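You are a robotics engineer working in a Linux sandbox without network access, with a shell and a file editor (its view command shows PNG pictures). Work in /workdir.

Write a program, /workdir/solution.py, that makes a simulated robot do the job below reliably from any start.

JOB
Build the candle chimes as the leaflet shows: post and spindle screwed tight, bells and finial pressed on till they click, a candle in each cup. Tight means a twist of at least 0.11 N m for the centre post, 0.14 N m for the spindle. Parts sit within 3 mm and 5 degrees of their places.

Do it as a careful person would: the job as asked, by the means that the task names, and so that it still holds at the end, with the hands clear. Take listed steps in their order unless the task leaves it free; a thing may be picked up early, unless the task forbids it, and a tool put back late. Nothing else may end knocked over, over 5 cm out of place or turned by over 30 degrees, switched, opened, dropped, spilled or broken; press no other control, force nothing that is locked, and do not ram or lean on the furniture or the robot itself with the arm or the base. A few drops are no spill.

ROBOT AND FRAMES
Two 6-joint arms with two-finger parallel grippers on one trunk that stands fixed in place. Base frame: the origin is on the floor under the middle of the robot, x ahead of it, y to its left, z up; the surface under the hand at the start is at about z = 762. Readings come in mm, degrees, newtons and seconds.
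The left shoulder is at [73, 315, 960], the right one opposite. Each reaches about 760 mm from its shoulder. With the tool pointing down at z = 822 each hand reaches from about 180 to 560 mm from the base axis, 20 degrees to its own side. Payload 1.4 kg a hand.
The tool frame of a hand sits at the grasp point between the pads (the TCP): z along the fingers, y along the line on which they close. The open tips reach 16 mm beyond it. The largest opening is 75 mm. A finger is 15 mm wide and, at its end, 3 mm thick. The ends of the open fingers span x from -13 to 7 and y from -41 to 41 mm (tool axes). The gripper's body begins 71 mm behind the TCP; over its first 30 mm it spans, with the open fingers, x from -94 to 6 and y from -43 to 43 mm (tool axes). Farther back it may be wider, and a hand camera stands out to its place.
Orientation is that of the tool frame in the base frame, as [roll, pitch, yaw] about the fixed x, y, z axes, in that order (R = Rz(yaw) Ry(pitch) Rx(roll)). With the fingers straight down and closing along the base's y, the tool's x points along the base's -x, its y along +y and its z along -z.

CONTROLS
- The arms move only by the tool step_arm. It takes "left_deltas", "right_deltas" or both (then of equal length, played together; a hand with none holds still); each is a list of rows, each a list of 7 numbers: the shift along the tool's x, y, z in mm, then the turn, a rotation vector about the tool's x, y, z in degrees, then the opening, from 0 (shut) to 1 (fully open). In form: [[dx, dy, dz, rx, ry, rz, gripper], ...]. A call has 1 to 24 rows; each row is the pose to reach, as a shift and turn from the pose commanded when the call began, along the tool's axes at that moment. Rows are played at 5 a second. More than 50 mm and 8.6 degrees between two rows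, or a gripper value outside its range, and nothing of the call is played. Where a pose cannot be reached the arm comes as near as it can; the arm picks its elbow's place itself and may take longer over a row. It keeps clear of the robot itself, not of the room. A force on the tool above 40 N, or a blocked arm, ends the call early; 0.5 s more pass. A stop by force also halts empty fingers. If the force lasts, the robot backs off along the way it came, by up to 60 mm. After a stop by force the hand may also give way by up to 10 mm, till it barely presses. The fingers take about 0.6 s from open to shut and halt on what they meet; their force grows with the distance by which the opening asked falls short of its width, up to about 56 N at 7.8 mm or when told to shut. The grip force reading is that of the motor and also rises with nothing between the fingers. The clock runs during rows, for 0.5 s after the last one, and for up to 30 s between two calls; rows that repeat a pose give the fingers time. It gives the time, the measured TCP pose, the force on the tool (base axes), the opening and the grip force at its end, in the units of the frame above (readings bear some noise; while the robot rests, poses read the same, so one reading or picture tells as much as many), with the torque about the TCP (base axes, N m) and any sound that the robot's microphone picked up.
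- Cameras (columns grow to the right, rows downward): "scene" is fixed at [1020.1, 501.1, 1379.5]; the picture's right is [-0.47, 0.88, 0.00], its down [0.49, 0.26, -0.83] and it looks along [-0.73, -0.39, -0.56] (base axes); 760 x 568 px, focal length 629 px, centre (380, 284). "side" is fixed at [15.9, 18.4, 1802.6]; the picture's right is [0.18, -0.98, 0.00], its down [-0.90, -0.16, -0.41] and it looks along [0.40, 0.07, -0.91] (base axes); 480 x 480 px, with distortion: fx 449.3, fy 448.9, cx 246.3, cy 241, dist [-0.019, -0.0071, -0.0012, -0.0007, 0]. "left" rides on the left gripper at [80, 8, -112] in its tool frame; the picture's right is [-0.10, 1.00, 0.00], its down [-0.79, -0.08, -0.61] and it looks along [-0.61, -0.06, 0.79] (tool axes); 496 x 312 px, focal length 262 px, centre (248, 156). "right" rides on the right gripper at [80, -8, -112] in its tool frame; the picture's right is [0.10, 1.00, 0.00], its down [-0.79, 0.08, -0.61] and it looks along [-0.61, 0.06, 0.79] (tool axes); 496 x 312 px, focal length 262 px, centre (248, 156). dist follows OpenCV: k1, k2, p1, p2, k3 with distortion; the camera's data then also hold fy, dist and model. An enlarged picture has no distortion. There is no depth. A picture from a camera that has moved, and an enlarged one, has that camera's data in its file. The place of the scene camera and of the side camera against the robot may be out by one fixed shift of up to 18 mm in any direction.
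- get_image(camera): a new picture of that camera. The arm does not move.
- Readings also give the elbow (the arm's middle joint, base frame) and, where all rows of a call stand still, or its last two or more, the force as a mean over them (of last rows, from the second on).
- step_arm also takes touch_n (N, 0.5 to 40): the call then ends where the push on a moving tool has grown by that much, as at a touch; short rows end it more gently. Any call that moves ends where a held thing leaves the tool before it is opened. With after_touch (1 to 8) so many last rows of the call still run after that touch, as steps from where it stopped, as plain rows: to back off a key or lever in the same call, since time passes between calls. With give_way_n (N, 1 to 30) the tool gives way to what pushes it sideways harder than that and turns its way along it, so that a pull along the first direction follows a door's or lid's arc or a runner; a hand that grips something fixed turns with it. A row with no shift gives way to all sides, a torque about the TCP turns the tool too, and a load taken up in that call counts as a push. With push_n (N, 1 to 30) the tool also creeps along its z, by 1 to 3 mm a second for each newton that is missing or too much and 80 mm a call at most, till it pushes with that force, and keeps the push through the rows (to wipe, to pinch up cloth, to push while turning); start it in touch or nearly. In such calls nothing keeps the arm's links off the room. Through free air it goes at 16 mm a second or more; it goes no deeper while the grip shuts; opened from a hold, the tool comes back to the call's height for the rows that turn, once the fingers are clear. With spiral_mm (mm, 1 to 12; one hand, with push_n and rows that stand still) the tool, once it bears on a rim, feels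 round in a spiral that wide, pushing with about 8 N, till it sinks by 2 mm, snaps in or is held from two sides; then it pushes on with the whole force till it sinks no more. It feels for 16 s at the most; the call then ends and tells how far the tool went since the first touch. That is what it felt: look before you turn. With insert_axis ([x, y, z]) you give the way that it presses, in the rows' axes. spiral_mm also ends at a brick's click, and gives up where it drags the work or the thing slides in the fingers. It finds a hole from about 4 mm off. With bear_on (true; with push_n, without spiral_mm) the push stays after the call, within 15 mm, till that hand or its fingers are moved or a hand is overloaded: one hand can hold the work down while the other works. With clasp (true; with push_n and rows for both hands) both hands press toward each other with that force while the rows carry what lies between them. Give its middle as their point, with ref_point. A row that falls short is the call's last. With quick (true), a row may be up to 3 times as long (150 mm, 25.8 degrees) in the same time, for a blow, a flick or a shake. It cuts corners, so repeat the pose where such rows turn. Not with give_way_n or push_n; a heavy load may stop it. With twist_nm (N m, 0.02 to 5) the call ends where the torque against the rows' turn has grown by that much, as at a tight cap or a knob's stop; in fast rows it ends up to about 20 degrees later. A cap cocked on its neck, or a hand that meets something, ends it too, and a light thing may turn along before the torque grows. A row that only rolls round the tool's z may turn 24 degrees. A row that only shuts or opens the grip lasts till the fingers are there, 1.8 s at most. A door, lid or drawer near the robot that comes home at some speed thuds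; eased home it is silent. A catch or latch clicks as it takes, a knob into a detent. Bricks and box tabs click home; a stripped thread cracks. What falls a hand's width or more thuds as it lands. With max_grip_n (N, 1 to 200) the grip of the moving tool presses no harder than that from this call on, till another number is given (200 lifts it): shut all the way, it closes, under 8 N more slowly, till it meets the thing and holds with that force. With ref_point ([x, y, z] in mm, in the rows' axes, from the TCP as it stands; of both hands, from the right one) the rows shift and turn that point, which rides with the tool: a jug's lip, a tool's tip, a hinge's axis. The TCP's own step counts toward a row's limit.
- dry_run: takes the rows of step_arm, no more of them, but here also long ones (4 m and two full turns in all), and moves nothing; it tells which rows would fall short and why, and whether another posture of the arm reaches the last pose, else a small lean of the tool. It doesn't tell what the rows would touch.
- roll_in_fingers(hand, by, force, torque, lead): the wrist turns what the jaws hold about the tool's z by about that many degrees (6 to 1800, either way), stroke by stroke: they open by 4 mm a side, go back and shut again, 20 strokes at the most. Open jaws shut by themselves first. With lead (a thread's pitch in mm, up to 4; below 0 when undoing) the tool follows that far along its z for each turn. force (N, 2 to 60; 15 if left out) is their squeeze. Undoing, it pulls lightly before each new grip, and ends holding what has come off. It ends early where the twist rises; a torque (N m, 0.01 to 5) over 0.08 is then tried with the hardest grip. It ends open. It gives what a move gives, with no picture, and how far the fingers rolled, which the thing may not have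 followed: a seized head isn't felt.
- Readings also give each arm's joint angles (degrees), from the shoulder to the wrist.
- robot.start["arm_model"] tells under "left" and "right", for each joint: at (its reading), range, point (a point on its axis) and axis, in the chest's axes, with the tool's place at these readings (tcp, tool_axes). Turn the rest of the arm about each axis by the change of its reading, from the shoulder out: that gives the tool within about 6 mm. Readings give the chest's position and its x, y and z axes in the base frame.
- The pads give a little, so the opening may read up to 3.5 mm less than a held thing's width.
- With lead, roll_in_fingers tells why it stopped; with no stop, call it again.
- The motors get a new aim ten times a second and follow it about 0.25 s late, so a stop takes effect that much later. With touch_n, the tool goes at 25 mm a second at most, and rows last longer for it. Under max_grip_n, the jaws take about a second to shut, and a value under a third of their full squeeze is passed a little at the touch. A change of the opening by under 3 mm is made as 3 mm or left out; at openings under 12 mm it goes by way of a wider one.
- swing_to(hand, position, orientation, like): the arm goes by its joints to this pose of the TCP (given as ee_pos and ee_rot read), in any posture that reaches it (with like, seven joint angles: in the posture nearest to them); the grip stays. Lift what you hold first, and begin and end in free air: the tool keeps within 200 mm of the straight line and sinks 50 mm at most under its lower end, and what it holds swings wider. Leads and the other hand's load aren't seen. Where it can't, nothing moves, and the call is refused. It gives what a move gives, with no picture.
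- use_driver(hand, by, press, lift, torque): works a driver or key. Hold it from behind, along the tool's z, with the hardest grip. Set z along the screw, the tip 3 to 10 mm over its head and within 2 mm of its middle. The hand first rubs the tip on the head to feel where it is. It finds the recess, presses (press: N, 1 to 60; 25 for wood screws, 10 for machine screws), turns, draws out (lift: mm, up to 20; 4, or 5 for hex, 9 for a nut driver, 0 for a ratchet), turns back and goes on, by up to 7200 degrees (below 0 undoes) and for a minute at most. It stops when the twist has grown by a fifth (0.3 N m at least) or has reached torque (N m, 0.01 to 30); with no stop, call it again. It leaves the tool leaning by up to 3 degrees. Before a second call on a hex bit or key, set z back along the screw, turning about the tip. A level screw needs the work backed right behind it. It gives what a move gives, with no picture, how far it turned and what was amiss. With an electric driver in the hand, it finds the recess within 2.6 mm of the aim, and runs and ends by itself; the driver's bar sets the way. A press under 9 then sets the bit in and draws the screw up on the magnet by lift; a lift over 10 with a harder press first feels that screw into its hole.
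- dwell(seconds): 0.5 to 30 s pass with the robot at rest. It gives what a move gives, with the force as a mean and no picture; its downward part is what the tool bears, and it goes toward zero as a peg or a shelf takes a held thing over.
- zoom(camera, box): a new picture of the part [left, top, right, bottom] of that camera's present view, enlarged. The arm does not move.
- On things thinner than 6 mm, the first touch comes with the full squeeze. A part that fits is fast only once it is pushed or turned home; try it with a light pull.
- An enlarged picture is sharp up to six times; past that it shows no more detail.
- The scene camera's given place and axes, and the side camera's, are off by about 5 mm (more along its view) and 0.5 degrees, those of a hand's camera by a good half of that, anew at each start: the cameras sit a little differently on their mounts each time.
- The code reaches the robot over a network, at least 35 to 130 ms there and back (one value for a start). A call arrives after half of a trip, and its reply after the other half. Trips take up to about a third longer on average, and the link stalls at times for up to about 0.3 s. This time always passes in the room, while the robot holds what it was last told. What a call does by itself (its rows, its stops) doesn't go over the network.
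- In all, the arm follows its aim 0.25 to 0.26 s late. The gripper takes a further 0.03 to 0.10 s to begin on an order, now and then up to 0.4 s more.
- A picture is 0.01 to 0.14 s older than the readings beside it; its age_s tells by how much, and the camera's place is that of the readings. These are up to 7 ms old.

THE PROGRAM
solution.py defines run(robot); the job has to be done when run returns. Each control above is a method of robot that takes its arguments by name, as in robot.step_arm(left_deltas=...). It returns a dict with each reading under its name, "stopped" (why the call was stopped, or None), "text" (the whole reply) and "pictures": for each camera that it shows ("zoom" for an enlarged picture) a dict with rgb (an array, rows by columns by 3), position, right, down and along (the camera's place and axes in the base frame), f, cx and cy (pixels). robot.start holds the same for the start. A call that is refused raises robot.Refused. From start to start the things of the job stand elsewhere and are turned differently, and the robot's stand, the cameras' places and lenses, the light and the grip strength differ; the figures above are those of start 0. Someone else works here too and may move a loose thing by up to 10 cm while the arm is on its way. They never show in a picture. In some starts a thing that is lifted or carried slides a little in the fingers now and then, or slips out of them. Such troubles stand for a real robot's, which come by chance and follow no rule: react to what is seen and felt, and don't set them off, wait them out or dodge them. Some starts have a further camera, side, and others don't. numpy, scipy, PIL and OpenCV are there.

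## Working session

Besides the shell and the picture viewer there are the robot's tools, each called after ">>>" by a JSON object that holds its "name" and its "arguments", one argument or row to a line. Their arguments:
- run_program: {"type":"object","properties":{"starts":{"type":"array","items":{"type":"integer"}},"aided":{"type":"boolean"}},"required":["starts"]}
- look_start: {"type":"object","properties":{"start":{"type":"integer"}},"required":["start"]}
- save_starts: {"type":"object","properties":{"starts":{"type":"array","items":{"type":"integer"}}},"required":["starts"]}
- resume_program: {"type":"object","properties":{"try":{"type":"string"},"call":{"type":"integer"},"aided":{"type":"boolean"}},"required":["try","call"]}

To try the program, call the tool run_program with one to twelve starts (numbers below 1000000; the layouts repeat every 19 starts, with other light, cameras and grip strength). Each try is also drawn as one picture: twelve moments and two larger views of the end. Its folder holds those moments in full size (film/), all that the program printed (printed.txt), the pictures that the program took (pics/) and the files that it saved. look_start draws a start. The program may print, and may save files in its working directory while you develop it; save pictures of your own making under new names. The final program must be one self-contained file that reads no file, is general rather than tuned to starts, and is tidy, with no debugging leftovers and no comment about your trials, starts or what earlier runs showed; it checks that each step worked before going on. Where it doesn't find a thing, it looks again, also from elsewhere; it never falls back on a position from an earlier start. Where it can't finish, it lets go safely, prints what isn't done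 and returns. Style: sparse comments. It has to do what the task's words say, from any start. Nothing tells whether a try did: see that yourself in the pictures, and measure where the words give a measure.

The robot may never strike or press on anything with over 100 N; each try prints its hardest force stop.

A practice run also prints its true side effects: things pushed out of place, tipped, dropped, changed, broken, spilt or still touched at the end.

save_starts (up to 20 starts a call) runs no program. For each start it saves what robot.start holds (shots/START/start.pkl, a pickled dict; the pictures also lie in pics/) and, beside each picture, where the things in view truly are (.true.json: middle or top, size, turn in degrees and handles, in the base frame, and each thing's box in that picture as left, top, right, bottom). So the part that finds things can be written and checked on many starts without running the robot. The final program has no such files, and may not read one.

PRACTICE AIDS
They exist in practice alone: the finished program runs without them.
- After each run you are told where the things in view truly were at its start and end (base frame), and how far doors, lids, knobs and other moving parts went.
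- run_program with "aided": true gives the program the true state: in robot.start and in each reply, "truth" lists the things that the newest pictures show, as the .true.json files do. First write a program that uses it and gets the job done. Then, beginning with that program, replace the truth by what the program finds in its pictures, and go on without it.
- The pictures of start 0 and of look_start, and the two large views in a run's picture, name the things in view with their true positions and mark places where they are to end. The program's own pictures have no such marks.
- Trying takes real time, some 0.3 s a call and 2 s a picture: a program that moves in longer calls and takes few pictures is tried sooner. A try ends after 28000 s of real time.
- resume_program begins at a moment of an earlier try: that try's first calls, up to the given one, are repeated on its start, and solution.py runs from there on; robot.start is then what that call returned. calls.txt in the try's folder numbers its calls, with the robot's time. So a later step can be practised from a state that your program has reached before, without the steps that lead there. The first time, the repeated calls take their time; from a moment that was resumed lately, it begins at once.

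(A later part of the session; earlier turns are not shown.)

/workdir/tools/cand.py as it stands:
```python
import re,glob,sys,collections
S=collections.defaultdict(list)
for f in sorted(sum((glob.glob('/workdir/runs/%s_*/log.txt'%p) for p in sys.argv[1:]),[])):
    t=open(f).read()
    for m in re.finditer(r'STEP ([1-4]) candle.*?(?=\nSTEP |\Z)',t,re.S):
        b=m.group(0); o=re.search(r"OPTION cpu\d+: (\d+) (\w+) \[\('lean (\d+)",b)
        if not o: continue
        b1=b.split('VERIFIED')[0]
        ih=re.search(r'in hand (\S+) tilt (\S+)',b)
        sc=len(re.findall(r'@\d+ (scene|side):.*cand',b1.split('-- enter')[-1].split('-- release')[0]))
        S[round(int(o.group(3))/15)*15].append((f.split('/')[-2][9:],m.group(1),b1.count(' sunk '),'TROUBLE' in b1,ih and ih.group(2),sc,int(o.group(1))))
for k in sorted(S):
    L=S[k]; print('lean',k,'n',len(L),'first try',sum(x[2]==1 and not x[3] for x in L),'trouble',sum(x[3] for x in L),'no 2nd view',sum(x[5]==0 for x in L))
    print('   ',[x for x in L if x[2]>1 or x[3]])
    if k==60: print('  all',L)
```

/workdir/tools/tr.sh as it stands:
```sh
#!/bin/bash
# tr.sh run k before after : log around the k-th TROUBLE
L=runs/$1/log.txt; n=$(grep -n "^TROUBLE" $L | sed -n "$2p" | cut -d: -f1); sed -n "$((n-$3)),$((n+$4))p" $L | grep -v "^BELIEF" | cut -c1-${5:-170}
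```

>>> {"name": "run_program", "arguments": {
  "starts": [119,121,123,127,130,131,133,134]
}}

```text
start 119: the program ran to its end; ended at 1331 s after 1039 calls; force stops 0; side effects: none; picture: runs/040_start119/film.png
truly, at the start (base frame, mm): chime base middle [403.0, 50.0, 779.0], turned 25.0 degrees; chime candle middle [479.0, 355.0, 818.0], turned -89.0 degrees; chime candle middle [480.0, 310.0, 818.0], turned -89.0 degrees; chime candle middle [481.0, 265.0, 818.0], turned -89.0 degrees; chime candle middle [482.0, 220.0, 818.0], turned -89.0 degrees; bell arm middle [382.0, -106.0, 775.0], turned -17.0 degrees; vane wheel middle [401.0, -260.0, 806.0], turned -66.0 degrees; centre post middle [522.0, -109.0, 830.0], turned -97.0 degrees; spindle middle [567.0, -155.0, 773.0], turned 154.0 degrees; bell middle [393.0, 235.0, 777.0], turned 107.0 degrees; bell middle [374.0, 465.0, 777.0], turned 50.0 degrees; flame finial middle [595.0, 325.0, 771.0], turned 84.0 degrees; candle rack middle [480.0, 287.0, 775.0], turned -89.0 degrees
truly, at the end (base frame, mm): chime base middle [403.0, 51.0, 779.0], turned 24.0 degrees; chime candle middle [422.0, 102.0, 822.0], turned -56.0 degrees; chime candle middle [351.0, 70.0, 822.0], turned -116.0 degrees; chime candle middle [455.0, 30.0, 822.0], turned -118.0 degrees; chime candle middle [383.0, -1.0, 822.0], turned -175.0 degrees; bell arm middle [403.0, 51.0, 912.0], turned -67.0 degrees; vane wheel middle [402.0, 51.0, 963.0], turned -40.0 degrees; centre post middle [403.0, 51.0, 853.0], turned -69.0 degrees; spindle middle [403.0, 51.0, 951.0], turned 109.0 degrees; bell middle [380.0, 105.0, 921.0], turned 97.0 degrees; bell middle [426.0, -2.0, 921.0], turned -18.0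 degrees; flame finial middle [402.0, 51.0, 1018.0], turned 154.0 degrees; tea light box middle [80.0, -670.0, 757.0], turned 178.0 degrees; candle rack middle [477.0, 289.0, 775.0], turned -89.0 degrees

start 121: the program ran to its end; ended at 1260 s after 999 calls; force stops 0; side effects: none; picture: runs/040_start121/film.png
truly, at the start (base frame, mm): chime base middle [383.0, -45.0, 779.0], turned -5.0 degrees; chime candle middle [577.0, 272.0, 818.0], turned -91.0 degrees; chime candle middle [576.0, 227.0, 818.0], turned -91.0 degrees; chime candle middle [575.0, 182.0, 818.0], turned -91.0 degrees; chime candle middle [575.0, 137.0, 818.0], turned -91.0 degrees; bell arm middle [546.0, -56.0, 775.0], turned -110.0 degrees; vane wheel middle [461.0, -310.0, 806.0], turned -136.0 degrees; centre post middle [500.0, -190.0, 830.0], turned -93.0 degrees; spindle middle [333.0, -175.0, 773.0], turned -52.0 degrees; bell middle [451.0, 284.0, 777.0], turned 46.0 degrees; bell middle [387.0, 134.0, 777.0], turned 99.0 degrees; flame finial middle [391.0, 305.0, 771.0], turned 49.0 degrees; travel candle middle [70.0, -620.0, 758.0], turned -168.0 degrees; tea light box middle [80.0, -720.0, 757.0], turned 178.0 degrees; votive box middle [-35.0, -620.0, 761.0], turned 176.0 degrees
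truly, at the end (base frame, mm): chime base middle [383.0, -44.0, 779.0], turned -6.0 degrees; chime candle middle [426.0, -9.0, 822.0], turned -67.0 degrees; chime candle middle [349.0, -1.0, 822.0], turned -126.0 degrees; chime candle middle [418.0, -88.0, 822.0], turned -125.0 degrees; chime candle middle [340.0, -79.0, 822.0], turned -106.0 degrees; bell arm middle [383.0, -43.0, 912.0], turned -95.0 degrees; vane wheel middle [383.0, -45.0, 963.0], turned -98.0 degrees; centre post middle [383.0, -44.0, 853.0], turned -82.0 degrees; spindle middle [383.0, -44.0, 951.0], turned -177.0 degrees; bell middle [378.0, -101.0, 921.0], turned 13.0 degrees; bell middle [388.0, 14.0, 921.0], turned 84.0 degrees; flame finial middle [382.0, -43.0, 1018.0], turned 121.0 degrees; travel candle middle [70.0, -620.0, 758.0], turned -168.0 degrees; tea light box middle [80.0, -720.0, 757.0], turned 178.0 degrees; votive box middle [-35.0, -620.0, 761.0], turned 176.0 degrees; flapjack middle [573.0, 694.0, 779.0], turned -170.0 degrees

start 123: the program ran to its end; ended at 1730 s after 1399 calls; force stops 0; side effects: none; picture: runs/040_start123/film.png
truly, at the start (base frame, mm): chime base middle [392.0, -30.0, 779.0], turned -99.0 degrees; chime candle middle [509.0, 388.0, 818.0], turned -66.0 degrees; chime candle middle [528.0, 347.0, 818.0], turned -66.0 degrees; chime candle middle [546.0, 306.0, 818.0], turned -66.0 degrees; chime candle middle [564.0, 265.0, 818.0], turned -66.0 degrees; bell arm middle [335.0, -175.0, 775.0], turned -9.0 degrees; vane wheel middle [454.0, -296.0, 806.0], turned 175.0 degrees; centre post middle [546.0, -92.0, 830.0], turned -97.0 degrees; spindle middle [533.0, 21.0, 773.0], turned -103.0 degrees; bell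 middle [400.0, 160.0, 777.0], turned 112.0 degrees; bell middle [403.0, 225.0, 777.0], turned -118.0 degrees; flame finial middle [293.0, 402.0, 771.0], turned 110.0 degrees; candle rack middle [537.0, 327.0, 775.0], turned -66.0 degrees; leaflet middle [722.0, -40.0, 895.0], turned -79.0 degrees
truly, at the end (base frame, mm): chime base middle [390.0, -31.0, 779.0], turned -101.0 degrees; chime candle middle [359.0, 15.0, 822.0], turned -121.0 degrees; chime candle middle [436.0, 0.0, 822.0], turned -60.0 degrees; chime candle middle [344.0, -61.0, 822.0], turned 161.0 degrees; chime candle middle [421.0, -77.0, 822.0], turned -139.0 degrees; bell arm middle [389.0, -30.0, 912.0], turned -11.0 degrees; vane wheel middle [391.0, -31.0, 963.0], turned -149.0 degrees; centre post middle [390.0, -31.0, 853.0], turned -75.0 degrees; spindle middle [390.0, -31.0, 951.0], turned 99.0 degrees; bell middle [332.0, -19.0, 921.0], turned 81.0 degrees; bell middle [446.0, -41.0, 921.0], turned -146.0 degrees; flame finial middle [391.0, -31.0, 1018.0], turned 137.0 degrees; travel candle middle [70.0, -570.0, 758.0], turned -168.0 degrees; tea light box middle [80.0, -670.0, 757.0], turned 178.0 degrees; votive box middle [-35.0, -570.0, 761.0], turned 176.0 degrees; candle rack middle [533.0, 326.0, 775.0], turned -65.0 degrees

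start 127: the program ran to its end; ended at 1381 s after 1119 calls; force stops 0; side effects: none; picture: runs/040_start127/film.png
truly, at the start (base frame, mm): chime base middle [417.0, 8.0, 779.0], turned 164.0 degrees; chime candle middle [438.0, 322.0, 818.0], turned -92.0 degrees; chime candle middle [436.0, 277.0, 818.0], turned -92.0 degrees; chime candle middle [435.0, 232.0, 818.0], turned -92.0 degrees; chime candle middle [434.0, 187.0, 818.0], turned -92.0 degrees; bell arm middle [274.0, -20.0, 775.0], turned -78.0 degrees; vane wheel middle [440.0, -292.0, 806.0], turned 64.0 degrees; centre post middle [405.0, -139.0, 830.0], turned -101.0 degrees; spindle middle [284.0, -240.0, 773.0], turned 168.0 degrees; bell middle [343.0, 207.0, 777.0], turned -141.0 degrees; bell middle [557.0, 233.0, 777.0], turned 60.0 degrees; flame finial middle [406.0, 495.0, 771.0], turned -165.0 degrees; candle rack middle [436.0, 254.0, 775.0], turned -92.0 degrees; flapjack middle [523.0, 744.0, 779.0], turned -171.0 degrees; leaflet middle [687.0, -65.0, 895.0], turned -78.0 degrees
truly, at the end (base frame, mm): chime base middle [417.0, 8.0, 779.0], turned 164.0 degrees; chime candle middle [390.0, 57.0, 822.0], turned -26.0 degrees; chime candle middle [465.0, 36.0, 822.0], turned -67.0 degrees; chime candle middle [368.0, -19.0, 822.0], turned 175.0 degrees; chime candle middle [444.0, -40.0, 822.0], turned -125.0 degrees; bell arm middle [417.0, 8.0, 912.0], turned -16.0 degrees; vane wheel middle [417.0, 9.0, 963.0], turned 104.0 degrees; centre post middle [417.0, 8.0, 853.0], turned -78.0 degrees; spindle middle [417.0, 8.0, 951.0], turned -133.0 degrees; bell middle [361.0, 24.0, 921.0], turned -174.0 degrees; bell middle [472.0, -9.0, 921.0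], turned 42.0 degrees; flame finial middle [417.0, 9.0, 1018.0], turned 100.0 degrees; candle rack middle [434.0, 256.0, 775.0], turned -92.0 degrees; travel candle middle [20.0, -570.0, 758.0], turned -168.0 degrees; tea light box middle [30.0, -670.0, 757.0], turned 178.0 degrees; votive box middle [-85.0, -570.0, 761.0], turned 176.0 degrees

start 130: the program ran to its end; ended at 1461 s after 1130 calls; force stops 0; side effects: none; picture: runs/040_start130/film.png
truly, at the start (base frame, mm): chime base middle [455.0, 27.0, 779.0], turned 92.0 degrees; chime candle middle [491.0, 434.0, 818.0], turned -75.0 degrees; chime candle middle [502.0, 391.0, 818.0], turned -75.0 degrees; chime candle middle [513.0, 347.0, 818.0], turned -75.0 degrees; chime candle middle [525.0, 304.0, 818.0], turned -75.0 degrees; bell arm middle [302.0, -182.0, 775.0], turned 71.0 degrees; vane wheel middle [461.0, -255.0, 806.0], turned 177.0 degrees; centre post middle [513.0, -132.0, 830.0], turned -88.0 degrees; spindle middle [349.0, 166.0, 773.0], turned -138.0 degrees; bell middle [262.0, 211.0, 777.0], turned -38.0 degrees; bell middle [419.0, 404.0, 777.0], turned -142.0 degrees; flame finial middle [475.0, 210.0, 771.0], turned -68.0 degrees; candle rack middle [508.0, 369.0, 775.0], turned -75.0 degrees; leaflet middle [722.0, 59.0, 895.0], turned -77.0 degrees
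truly, at the end (base frame, mm): chime base middle [451.0, 56.0, 779.0], turned 111.0 degrees; chime candle middle [400.0, 78.0, 822.0], turned -119.0 degrees; chime candle middle [473.0, 107.0, 822.0], turned -60.0 degrees; chime candle middle [428.0, 5.0, 822.0], turned -77.0 degrees; chime candle middle [501.0, 34.0, 822.0], turned -98.0 degrees; bell arm middle [451.0, 56.0, 912.0], turned 110.0 degrees; vane wheel middle [451.0, 56.0, 963.0], turned -139.0 degrees; centre post middle [451.0, 56.0, 853.0], turned -50.0 degrees; spindle middle [451.0, 56.0, 951.0], turned 133.0 degrees; bell middle [471.0, 1.0, 921.0], turned -88.0 degrees; bell middle [432.0, 110.0, 921.0], turned 149.0 degrees; flame finial middle [450.0, 55.0, 1018.0], turned 124.0 degrees; candle rack middle [499.0, 368.0, 775.0], turned -75.0 degrees

start 131: the program ran to its end; ended at 1341 s after 1029 calls; force stops 0; side effects: none; picture: runs/040_start131/film.png
truly, at the start (base frame, mm): chime base middle [499.0, 72.0, 779.0], turned -167.0 degrees; chime candle middle [633.0, 403.0, 818.0], turned -113.0 degrees; chime candle middle [616.0, 362.0, 818.0], turned -113.0 degrees; chime candle middle [598.0, 320.0, 818.0], turned -113.0 degrees; chime candle middle [581.0, 279.0, 818.0], turned -113.0 degrees; bell arm middle [318.0, -88.0, 775.0], turned -92.0 degrees; vane wheel middle [459.0, -230.0, 806.0], turned -15.0 degrees; centre post middle [534.0, -68.0, 830.0], turned -108.0 degrees; spindle middle [433.0, -88.0, 773.0], turned 125.0 degrees; bell middle [333.0, 282.0, 777.0], turned -17.0 degrees; bell middle [339.0, 162.0, 777.0], turned -90.0 degrees; flame finial middle [389.0, 419.0, 771.0], turned -171.0 degrees
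truly, at the end (base frame, mm): chime base middle [501.0, 74.0, 779.0], turned -164.0 degrees; chime candle middle [528.0, 122.0, 822.0], turned -153.0 degrees; chime candle middle [451.0, 103.0, 822.0], turned -152.0 degrees; chime candle middle [549.0, 47.0, 822.0], turned -125.0 degrees; chime candle middle [474.0, 26.0, 822.0], turned -105.0 degrees; bell arm middle [501.0, 75.0, 912.0], turned -75.0 degrees; vane wheel middle [501.0, 74.0, 963.0], turned 11.0 degrees; centre post middle [501.0, 74.0, 853.0], turned -116.0 degrees; spindle middle [501.0, 74.0, 951.0], turned -168.0 degrees; bell middle [516.0, 19.0, 921.0], turned -20.0 degrees; bell middle [486.0, 131.0, 921.0], turned -85.0 degrees; flame finial middle [502.0, 75.0, 1018.0], turned 167.0 degrees; travel candle middle [120.0, -520.0, 758.0], turned -168.0 degrees; tea light box middle [130.0, -620.0, 757.0], turned 178.0 degrees; matchbox middle [15.0, -620.0, 749.0], turned -174.0 degrees; beeswax bar middle [15.0, -720.0, 751.0], turned 177.0 degrees

start 133: the program ran to its end; ended at 1358 s after 1005 calls; force stops 0; side effects: none; picture: runs/040_start133/film.png
truly, at the start (base frame, mm): chime base middle [395.0, 82.0, 779.0], turned 172.0 degrees; chime candle middle [421.0, 399.0, 818.0], turned -74.0 degrees; chime candle middle [433.0, 356.0, 818.0], turned -74.0 degrees; chime candle middle [446.0, 312.0, 818.0], turned -74.0 degrees; chime candle middle [459.0, 269.0, 818.0], turned -74.0 degrees; bell arm middle [316.0, -45.0, 775.0], turned 3.0 degrees; vane wheel middle [454.0, -249.0, 806.0], turned 93.0 degrees; centre post middle [447.0, -90.0, 830.0], turned -113.0 degrees; spindle middle [296.0, -197.0, 773.0], turned -92.0 degrees; bell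 middle [277.0, 417.0, 777.0], turned 88.0 degrees; bell middle [247.0, 166.0, 777.0], turned 32.0 degrees; flame finial middle [379.0, 467.0, 771.0], turned -7.0 degrees; candle rack middle [440.0, 334.0, 775.0], turned -74.0 degrees; leaflet middle [661.0, 81.0, 895.0], turned -107.0 degrees
truly, at the end (base frame, mm): chime base middle [395.0, 82.0, 779.0], turned 170.0 degrees; chime candle middle [363.0, 128.0, 822.0], turned 58.0 degrees; chime candle middle [441.0, 114.0, 822.0], turned -61.0 degrees; chime candle middle [350.0, 50.0, 822.0], turned -122.0 degrees; chime candle middle [427.0, 36.0, 822.0], turned -121.0 degrees; bell arm middle [395.0, 82.0, 912.0], turned -10.0 degrees; vane wheel middle [396.0, 82.0, 963.0], turned 121.0 degrees; centre post middle [395.0, 82.0, 853.0], turned -80.0 degrees; spindle middle [395.0, 82.0, 951.0], turned -160.0 degrees; bell middle [338.0, 92.0, 921.0], turned -1.0 degrees; bell middle [453.0, 73.0, 921.0], turned 82.0 degrees; flame finial middle [396.0, 82.0, 1018.0], turned 127.0 degrees; candle rack middle [438.0, 334.0, 775.0], turned -74.0 degrees; tea light box middle [30.0, -620.0, 757.0], turned 178.0 degrees; matchbox middle [-85.0, -620.0, 749.0], turned -174.0 degrees

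start 134: the program ran to its end; ended at 1365 s after 1078 calls; force stops 0; side effects: none; picture: runs/040_start134/film.png
truly, at the start (base frame, mm): chime base middle [400.0, 21.0, 779.0], turned -92.0 degrees; chime candle middle [501.0, 319.0, 818.0], turned -92.0 degrees; chime candle middle [499.0, 274.0, 818.0], turned -92.0 degrees; chime candle middle [497.0, 229.0, 818.0], turned -92.0 degrees; chime candle middle [496.0, 184.0, 818.0], turned -92.0 degrees; bell arm middle [357.0, -153.0, 775.0], turned -18.0 degrees; vane wheel middle [446.0, -346.0, 806.0], turned -31.0 degrees; centre post middle [493.0, -93.0, 830.0], turned -87.0 degrees; spindle middle [227.0, -21.0, 773.0], turned 29.0 degrees; bell middle [219.0, 76.0, 777.0], turned 162.0 degrees; bell middle [413.0, 172.0, 777.0], turned 134.0 degrees; flame finial middle [545.0, 387.0, 771.0], turned 54.0 degrees; candle rack middle [498.0, 252.0, 775.0], turned -92.0 degrees
truly, at the end (base frame, mm): chime base middle [401.0, 22.0, 779.0], turned -91.0 degrees; chime candle middle [363.0, 62.0, 822.0], turned -132.0 degrees; chime candle middle [441.0, 60.0, 822.0], turned -72.0 degrees; chime candle middle [360.0, -17.0, 822.0], turned 167.0 degrees; chime candle middle [439.0, -18.0, 822.0], turned -112.0 degrees; bell arm middle [402.0, 22.0, 912.0], turned -1.0 degrees; vane wheel middle [401.0, 22.0, 963.0], turned 18.0 degrees; centre post middle [401.0, 22.0, 853.0], turned -65.0 degrees; spindle middle [401.0, 22.0, 951.0], turned -176.0 degrees; bell middle [344.0, 23.0, 921.0], turned 118.0 degrees; bell middle [460.0, 20.0, 921.0], turned 126.0 degrees; flame finial middle [401.0, 22.0, 1018.0], turned 124.0 degrees; travel candle middle [20.0, -620.0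, 758.0], turned -168.0 degrees; candle rack middle [498.0, 252.0, 775.0], turned -92.0 degrees; tea light box middle [30.0, -720.0, 757.0], turned 178.0 degrees; votive box middle [-85.0, -620.0, 761.0], turned 176.0 degrees
```

```bash
cd /workdir; for d in runs/040_*; do echo "== $d: "; grep -h "LEAN" $d/log.txt | awk '{printf "%s%s ",substr($2,1,1),$3}'; echo; grep -h "TROUBLE\|STOPPED\|REFIT\|CRASH" $d/log.txt | cut -c1-190; grep -o "BELIEF base [0-9,-]* y[0-9-]*" $d/log.txt | cut -c13- | uniq | tr '\n' ';'; echo; done; python3 tools/cand.py 040
```

```text
== runs/040_start119: 
c0.7 c0.5 c0.5 c0.1 c0.3 c3.7 c0.7 c0.2 c0.2 w3.1 w0.1 c1.0 c1.3 c0.4 c0.2 
406,48,778 y24;404,50,778 y24;403,50,778 y24;402,50,778 y24;403,49,778 y24;403,49,778 y23;403,48,778 y23;403,49,778 y23;
== runs/040_start121: 
c3.3 c0.3 c0.4 c0.5 c0.2 c0.3 c2.9 c0.5 c0.2 c0.2 w1.7 c0.5 c0.6 c0.3 c0.3 
382,-48,778 y-5;380,-47,778 y-5;380,-48,778 y-5;379,-48,778 y-5;379,-47,778 y-5;379,-47,778 y-6;378,-47,778 y-6;
== runs/040_start123: 
c0.6 c0.4 c0.3 c0.1 c0.1 c3.6 c0.3 c0.3 c0.2 w3.9 w0.0 c0.3 c0.3 c0.2 c0.2 
TROUBLE Lost("the wheel isn't where it was") t802 #700 review:1755 <check:1744 <approach:1762 <grasp:1783 <lift:1801 <take:1841 <bring:1965 <place:1997 <place_arm:2085 <perform:2319 <build:2
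396,-28,778 y80;396,-27,778 y80;393,-27,778 y80;392,-26,778 y80;392,-25,778 y80;391,-24,778 y79;392,-25,778 y79;
== runs/040_start127: 
c0.5 c0.2 c0.1 c0.9 c0.2 c0.3 c0.1 c3.7 c1.0 w3.7 w0.0 c0.2 c0.4 c0.2 c1.0 
405,7,778 y74;405,8,778 y74;405,9,778 y74;404,9,778 y74;403,9,778 y74;404,9,778 y74;404,10,778 y74;
== runs/040_start130: 
c0.3 c0.2 c0.7 c0.8 c0.1 c0.2 c4.3 c0.6 c0.2 w3.3 w1.2 c0.5 c0.4 c1.2 c0.4 
TROUBLE Trouble('the arm was stopped on its way') t162 #103 travel:1024 <park:1051 <station:2156 <screw:2184 <place_post:2089 <perform:2319 <build:2344 
TROUBLE Trouble('the arm was stopped on its way') t167 #107 travel:1024 <park:1051 <station:2156 <screw:2184 <place_post:2089 <perform:2319 <build:2344 
TROUBLE Trouble('the bell lies otherwise') t1087 #788 check:1739 <approach:1762 <grasp:1783 <lift:1801 <take:1841 <bring:1965 <press_on:2243 <perform:2319 <build:2344 
450,29,778 y1;450,30,778 y1;450,29,778 y1;445,58,778 y20;445,57,778 y20;
== runs/040_start131: 
c0.7 c0.5 c1.3 c0.1 c0.3 c0.2 c3.4 c1.6 c0.3 w1.3 c0.0 c0.1 c2.1 c0.6 
 REFIT False spindle pad in part [-0.2  0.  10.1] cpu0.7 lean 78 
TROUBLE Trouble('the bell lies otherwise') t1064 #771 check:1739 <approach:1762 <grasp:1783 <lift:1801 <take:1841 <bring:1965 <press_on:2243 <perform:2319 <build:2344 
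499,71,778 y12;498,70,778 y13;497,71,778 y13;497,70,778 y13;496,70,778 y13;497,70,778 y13;500,73,778 y16;499,74,778 y16;
== runs/040_start133: 
c0.3 c0.4 c0.6 c0.2 c0.2 c0.2 c0.7 c3.8 c0.4 w0.1 c0.1 c0.2 c0.6 c0.4 
394,81,778 y81;394,80,778 y81;394,81,778 y81;394,80,778 y81;394,81,778 y81;394,81,778 y80;394,80,778 y80;394,81,778 y80;395,81,778 y80;
== runs/040_start134: 
c0.8 c1.6 c0.4 c0.4 c0.2 c3.6 c1.2 c0.5 c0.3 c0.3 c1.2 c0.6 c0.2 c0.4 c1.2 c0.5 c0.2 w3.4 w0.2 c0.8 c1.1 c0.2 c0.4 
TROUBLE Trouble('the arm was stopped on its way') t1132 #849 travel:1024 <park:1051 <takes:1658 <<genexpr>:1670 <<genexpr>:1670 <choose:1670 <take:1835 <bring:1965 <place:1997 <place_wheel:2
TROUBLE Trouble('the wheel lies otherwise') t1152 #872 check:1739 <approach:1762 <grasp:1783 <lift:1801 <take:1841 <bring:1965 <place:1997 <place_wheel:2112 <perform:2319 <build:2344 
400,20,778 y88;397,20,778 y87;396,20,778 y87;397,19,778 y87;398,20,778 y88;398,21,778 y88;398,20,778 y88;397,21,778 y88;
lean 0 n 4 first try 4 trouble 0 no 2nd view 0
    []
lean 15 n 18 first try 13 trouble 0 no 2nd view 0
    [('123', '1', 9, False, '1.2', 40, 92), ('123', '3', 2, False, '0.4', 10, 94), ('131', '2', 2, False, '0.2', 5, 92), ('134', '1', 2, False, '0.8', 6, 97), ('134', '3', 2, False, '0.5', 7, 95)]
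lean 30 n 3 first try 2 trouble 0 no 2nd view 0
    [('121', '1', 4, False, '0.2', 4, 92)]
lean 45 n 7 first try 7 trouble 0 no 2nd view 0
    []
```

```bash
cd /workdir && tools/tr.sh 040_start130 1 12 22 250 | grep -v "TRUE\|BELIEF"; echo ------; tools/tr.sh 040_start134 1 10 30 250 | grep -v "TRUE\|BELIEF"
```

```text
  #96 t142 R7 2.0mm 48.1d g0 twist_=0.2 > 444.7 29.6 870.3 F-7,-7,-2 M0.11 op19.9 sq20   
-- release right base 
  #97 t143 R1 0.8mm 0.3d g0 > 444.8 29.8 870.6 F-3,-2,-1 M0.01 op19.9 sq20   
  #98 t145 R3 0.0mm 0.0d g36 > 444.9 29.6 870.7 F1,0,-0 M0.03 op37.1 sq0   
  #99 t146 R6 43.1mm 0.2d g36 > 444.9 30.0 915.1 F0,-1,0 M0.03 op37.1 sq0   
   @100 right: fing 87/0.1 fing 87/0.1 base 90/2.0 post 82/1.9 
   @101 scene: base 86/0.0 post 67/0.7 post 74/1.2 
 VERIFIED post -0.0,-0.0,-0.2 tilt 0.0 yaw -9 
-- screw post 
 route right 3 cpu5.1 
  #102 t159 R24 508.1mm 44.9d g36 > 481.0 -353.7 1251.8 F-1,1,-1 M-0.06 op37.1 sq0   
  #103 t162 R11 351.9mm 56.3d g36 > 448.8 -629.4 990.7 F-2,3,-2 M-0.01 op37.1 sq0 row 11 (right): the arm was blocked; the commanded pose is now the measured one  
TROUBLE Trouble('the arm was stopped on its way') t162 #103 travel:1024 <park:1051 <station:2156 <screw:2184 <place_post:2089 <perform:2319 <build:2344 
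  #104 t163 L3 2.3mm 0.3d g75 > 246.4 466.4 982.7 F1,0,1 M-0.04 op74.9 sq0   
  #105 t164 R3 0.3mm 0.1d g36 > 448.8 -629.4 990.4 F-2,2,-2 M-0.02 op37.1 sq0   
STEP 0 post screwed tight 
-- start_thread post 
-- screw post 
  #106 t166 R8 255.5mm 12.7d g36 > 448.8 -629.4 990.3 F-2,2,-2 M-0.01 op37.1 sq0  {'right hand out of reach, approached as far as the arm can': 'row 1 (row 1: joint 3, 4 at its end (1 is at the shoulder); short by 42.0 mm and 3.0 degrees)'} 
  #107 t167 hand=right > 449.7 -629.7 993.1 F2,-1,1 M0.00 op37.1 sq0   
TROUBLE Trouble('the arm was stopped on its way') t167 #107 travel:1024 <park:1051 <station:2156 <screw:2184 <place_post:2089 <perform:2319 <build:2344 
  #108 t168 L3 2.4mm 0.4d g75 > 245.6 465.9 982.1 F1,0,0 M-0.03 op74.9 sq0   
  #109 t170 R3 0.1mm 0.1d g36 > 449.7 -629.8 993.2 F1,-1,1 M-0.01 op37.1 sq0   
STEP 0 post screwed tight 
-- start_thread post 
-- screw post 
  #110 t172 R8 256.7mm 13.0d g36 > 250.2 -469.9 982.6 F1,-1,0 M0.00 op37.1 sq0   
-- approach left post 
  #113 t174 L1 0.0mm 0.0d g44 > 245.6 465.7 982.0 F1,1,1 M0.01 op44.1 sq0   
  #114 t178 L15 484.9mm 75.2d g44 > 447.7 33.8 959.2 F-0,-0,-0 M0.00 op44.1 sq0   
-- check left post 
   @115 left: fing 90/0.3 post 79/1.6 base 96/0.8 
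   @116 scene: post 78/0.1 
------
 VERIFIED candle 0.9,-0.6,0.3 tilt 1.2 yaw -100 
 LEAN candle 1.2 
   @846 scene: cand 77/0.1 
 LEAN candle 0.5 
   @847 scene: cand 80/0.1 
 LEAN candle 0.3 
-- take wheel 
 route left 3 cpu3.5 
  #848 t1131 L24 494.0mm 126.4d g28 > 398.0 -18.1 1159.8 F2,-2,0 M-0.08 op28.5 sq0  {'left hand out of reach, approached as far as the arm can': 'row 7 (row 7: joint 4 at its end (1 is at the shoulder); short by 9.0 mm and 1.0 degrees)'} 
  #849 t1132 hand=left > 397.3 -19.1 1159.4 F0,0,-0 M0.01 op28.5 sq0   
TROUBLE Trouble('the arm was stopped on its way') t1132 #849 travel:1024 <park:1051 <takes:1658 <<genexpr>:1670 <<genexpr>:1670 <choose:1670 <take:1835 <bring:1965 <place:1997 <place_wheel:2112 <perform:2319 <build:2344 
  #850 t1133 L3 0.0mm 0.0d g28 > 397.3 -19.1 1159.4 F-0,-0,0 M0.02 op28.5 sq0   
  #851 t1134 L2 0.0mm 0.0d g36 > 397.9 -18.5 1159.4 F0,0,1 M0.02 op35.5 sq0   
  #852 t1135 R3 2.4mm 0.2d g37 > 248.0 -467.4 981.6 F1,-1,0 M-0.02 op37.2 sq0   
STEP 9 vane wheel on the spindle 
  #853 t1137 L8 224.2mm 46.5d g36 > 317.7 80.9 970.4 F1,-1,0 M-0.03 op35.5 sq0   
   @854 left: fing 83/0.0 fing 95/0.0 base 83/2.5 cand 86/0.3 cand 90/0.0 cand 88/0.1 
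  #855 t1141 L14 394.5mm 80.9d g36 > 250.7 469.5 986.0 F0,-1,-0 M0.02 op35.5 sq0   
  #856 t1145 R15 449.4mm 84.5d g37 > 325.2 -33.5 970.0 F-1,-1,-1 M0.02 op37.2 sq0   
   @857 right: fing 65/0.0 fing 91/0.0 base 89/1.1 cand 92/0.0 cand 76/0.3 cand 91/0.2 
 LEAN candle 0.3 
   @858 side: cand 71/0.6 cand 69/2.4 
 LEAN candle 1.2 
   @859 scene: cand 82/0.1 
   @860 side: cand 82/0.9 
 LEAN candle 0.6 
   @861 scene: cand 80/0.2 
   @862 side: cand 79/0.6 
 LEAN candle 0.2 
-- take wheel 
 OPTION cpu1: 82 right [('lean 45 toward -11', array([ 436.2, -346. ,  838.5])), ('lean 45 toward 37', array([393.8,  17.7, 995.5]))] 
-- grasp right wheel 
-- approach right wheel 
  #867 t1148 R1 0.0mm 0.0d g40 > 325.9 -32.7 970.9 F0,-0,-0 M0.03 op40.2 sq0   
 route right 3 cpu0.3 
  #868 t1152 R14 347.3mm 58.0d g40 > 432.1 -345.6 879.7 F-2,-1,0 M0.01 op40.2 sq0   
-- check right wheel 
   @869 right: fing 66/0.1 fing 61/0.0 whee 5/0.8 whee 5/4.8 whee 5/0.8 whee 5/4.8 
   @870 scene: whee 7/0.0 whee 12/2.0 
 chart right @871 
```

```bash
cd /workdir && grep -n "CHECKPOINT\|^STEP" runs/040_start130/log.txt | cut -c1-60 | tr '\n' ';'; grep -n -o "BELIEF base [0-9,-]* y[0-9-]*" runs/040_start130/log.txt | tr '\n' ';'
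```

```text
76:CHECKPOINT 0 call 47 t94 cpu35 ;77:STEP 0 post screwed tight ;144:STEP 0 post screwed tight ;153:STEP 0 post screwed tight ;277:CHECKPOINT 1 call 226 t383 cpu58 ;278:STEP 1 candle 1 in its cup ;341:CHECKPOINT 2 call 277 t432 cpu62 ;342:STEP 2 candle 2 in its cup ;400:CHECKPOINT 3 call 323 t480 cpu69 ;401:STEP 3 candle 3 in its cup ;460:CHECKPOINT 4 call 370 t528 cpu74 ;461:STEP 4 candle 4 in its cup ;515:CHECKPOINT 5 call 412 t571 cpu81 ;516:STEP 5 bell arm on the post ;571:CHECKPOINT 6 call 456 t615 cpu86 ;572:STEP 6 spindle screwed tight ;926:CHECKPOINT 7 call 777 t1078 cpu125 ;927:STEP 7 bell 1 pressed on ;947:STEP 7 bell 1 pressed on ;1008:CHECKPOINT 8 call 840 t1142 cpu135 ;1009:STEP 8 bell 2 pressed on ;1070:CHECKPOINT 9 call 889 t1201 cpu143 ;1071:STEP 9 vane wheel on the spindle ;1183:CHECKPOINT 10 call 980 t1306 cpu156 ;1184:STEP 10 finial pressed on ;75:BELIEF base 450,29,778 y1;143:BELIEF base 450,30,778 y1;152:BELIEF base 450,30,778 y1;276:BELIEF base 450,29,778 y1;340:BELIEF base 450,29,778 y1;399:BELIEF base 450,29,778 y1;459:BELIEF base 450,29,778 y1;514:BELIEF base 450,29,778 y1;570:BELIEF base 450,29,778 y1;925:BELIEF base 445,58,778 y20;946:BELIEF base 445,58,778 y20;1007:BELIEF base 445,58,778 y20;1069:BELIEF base 445,57,778 y20;1182:BELIEF base 445,57,778 y20;1371:BELIEF base 445,57,778 y20;
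```

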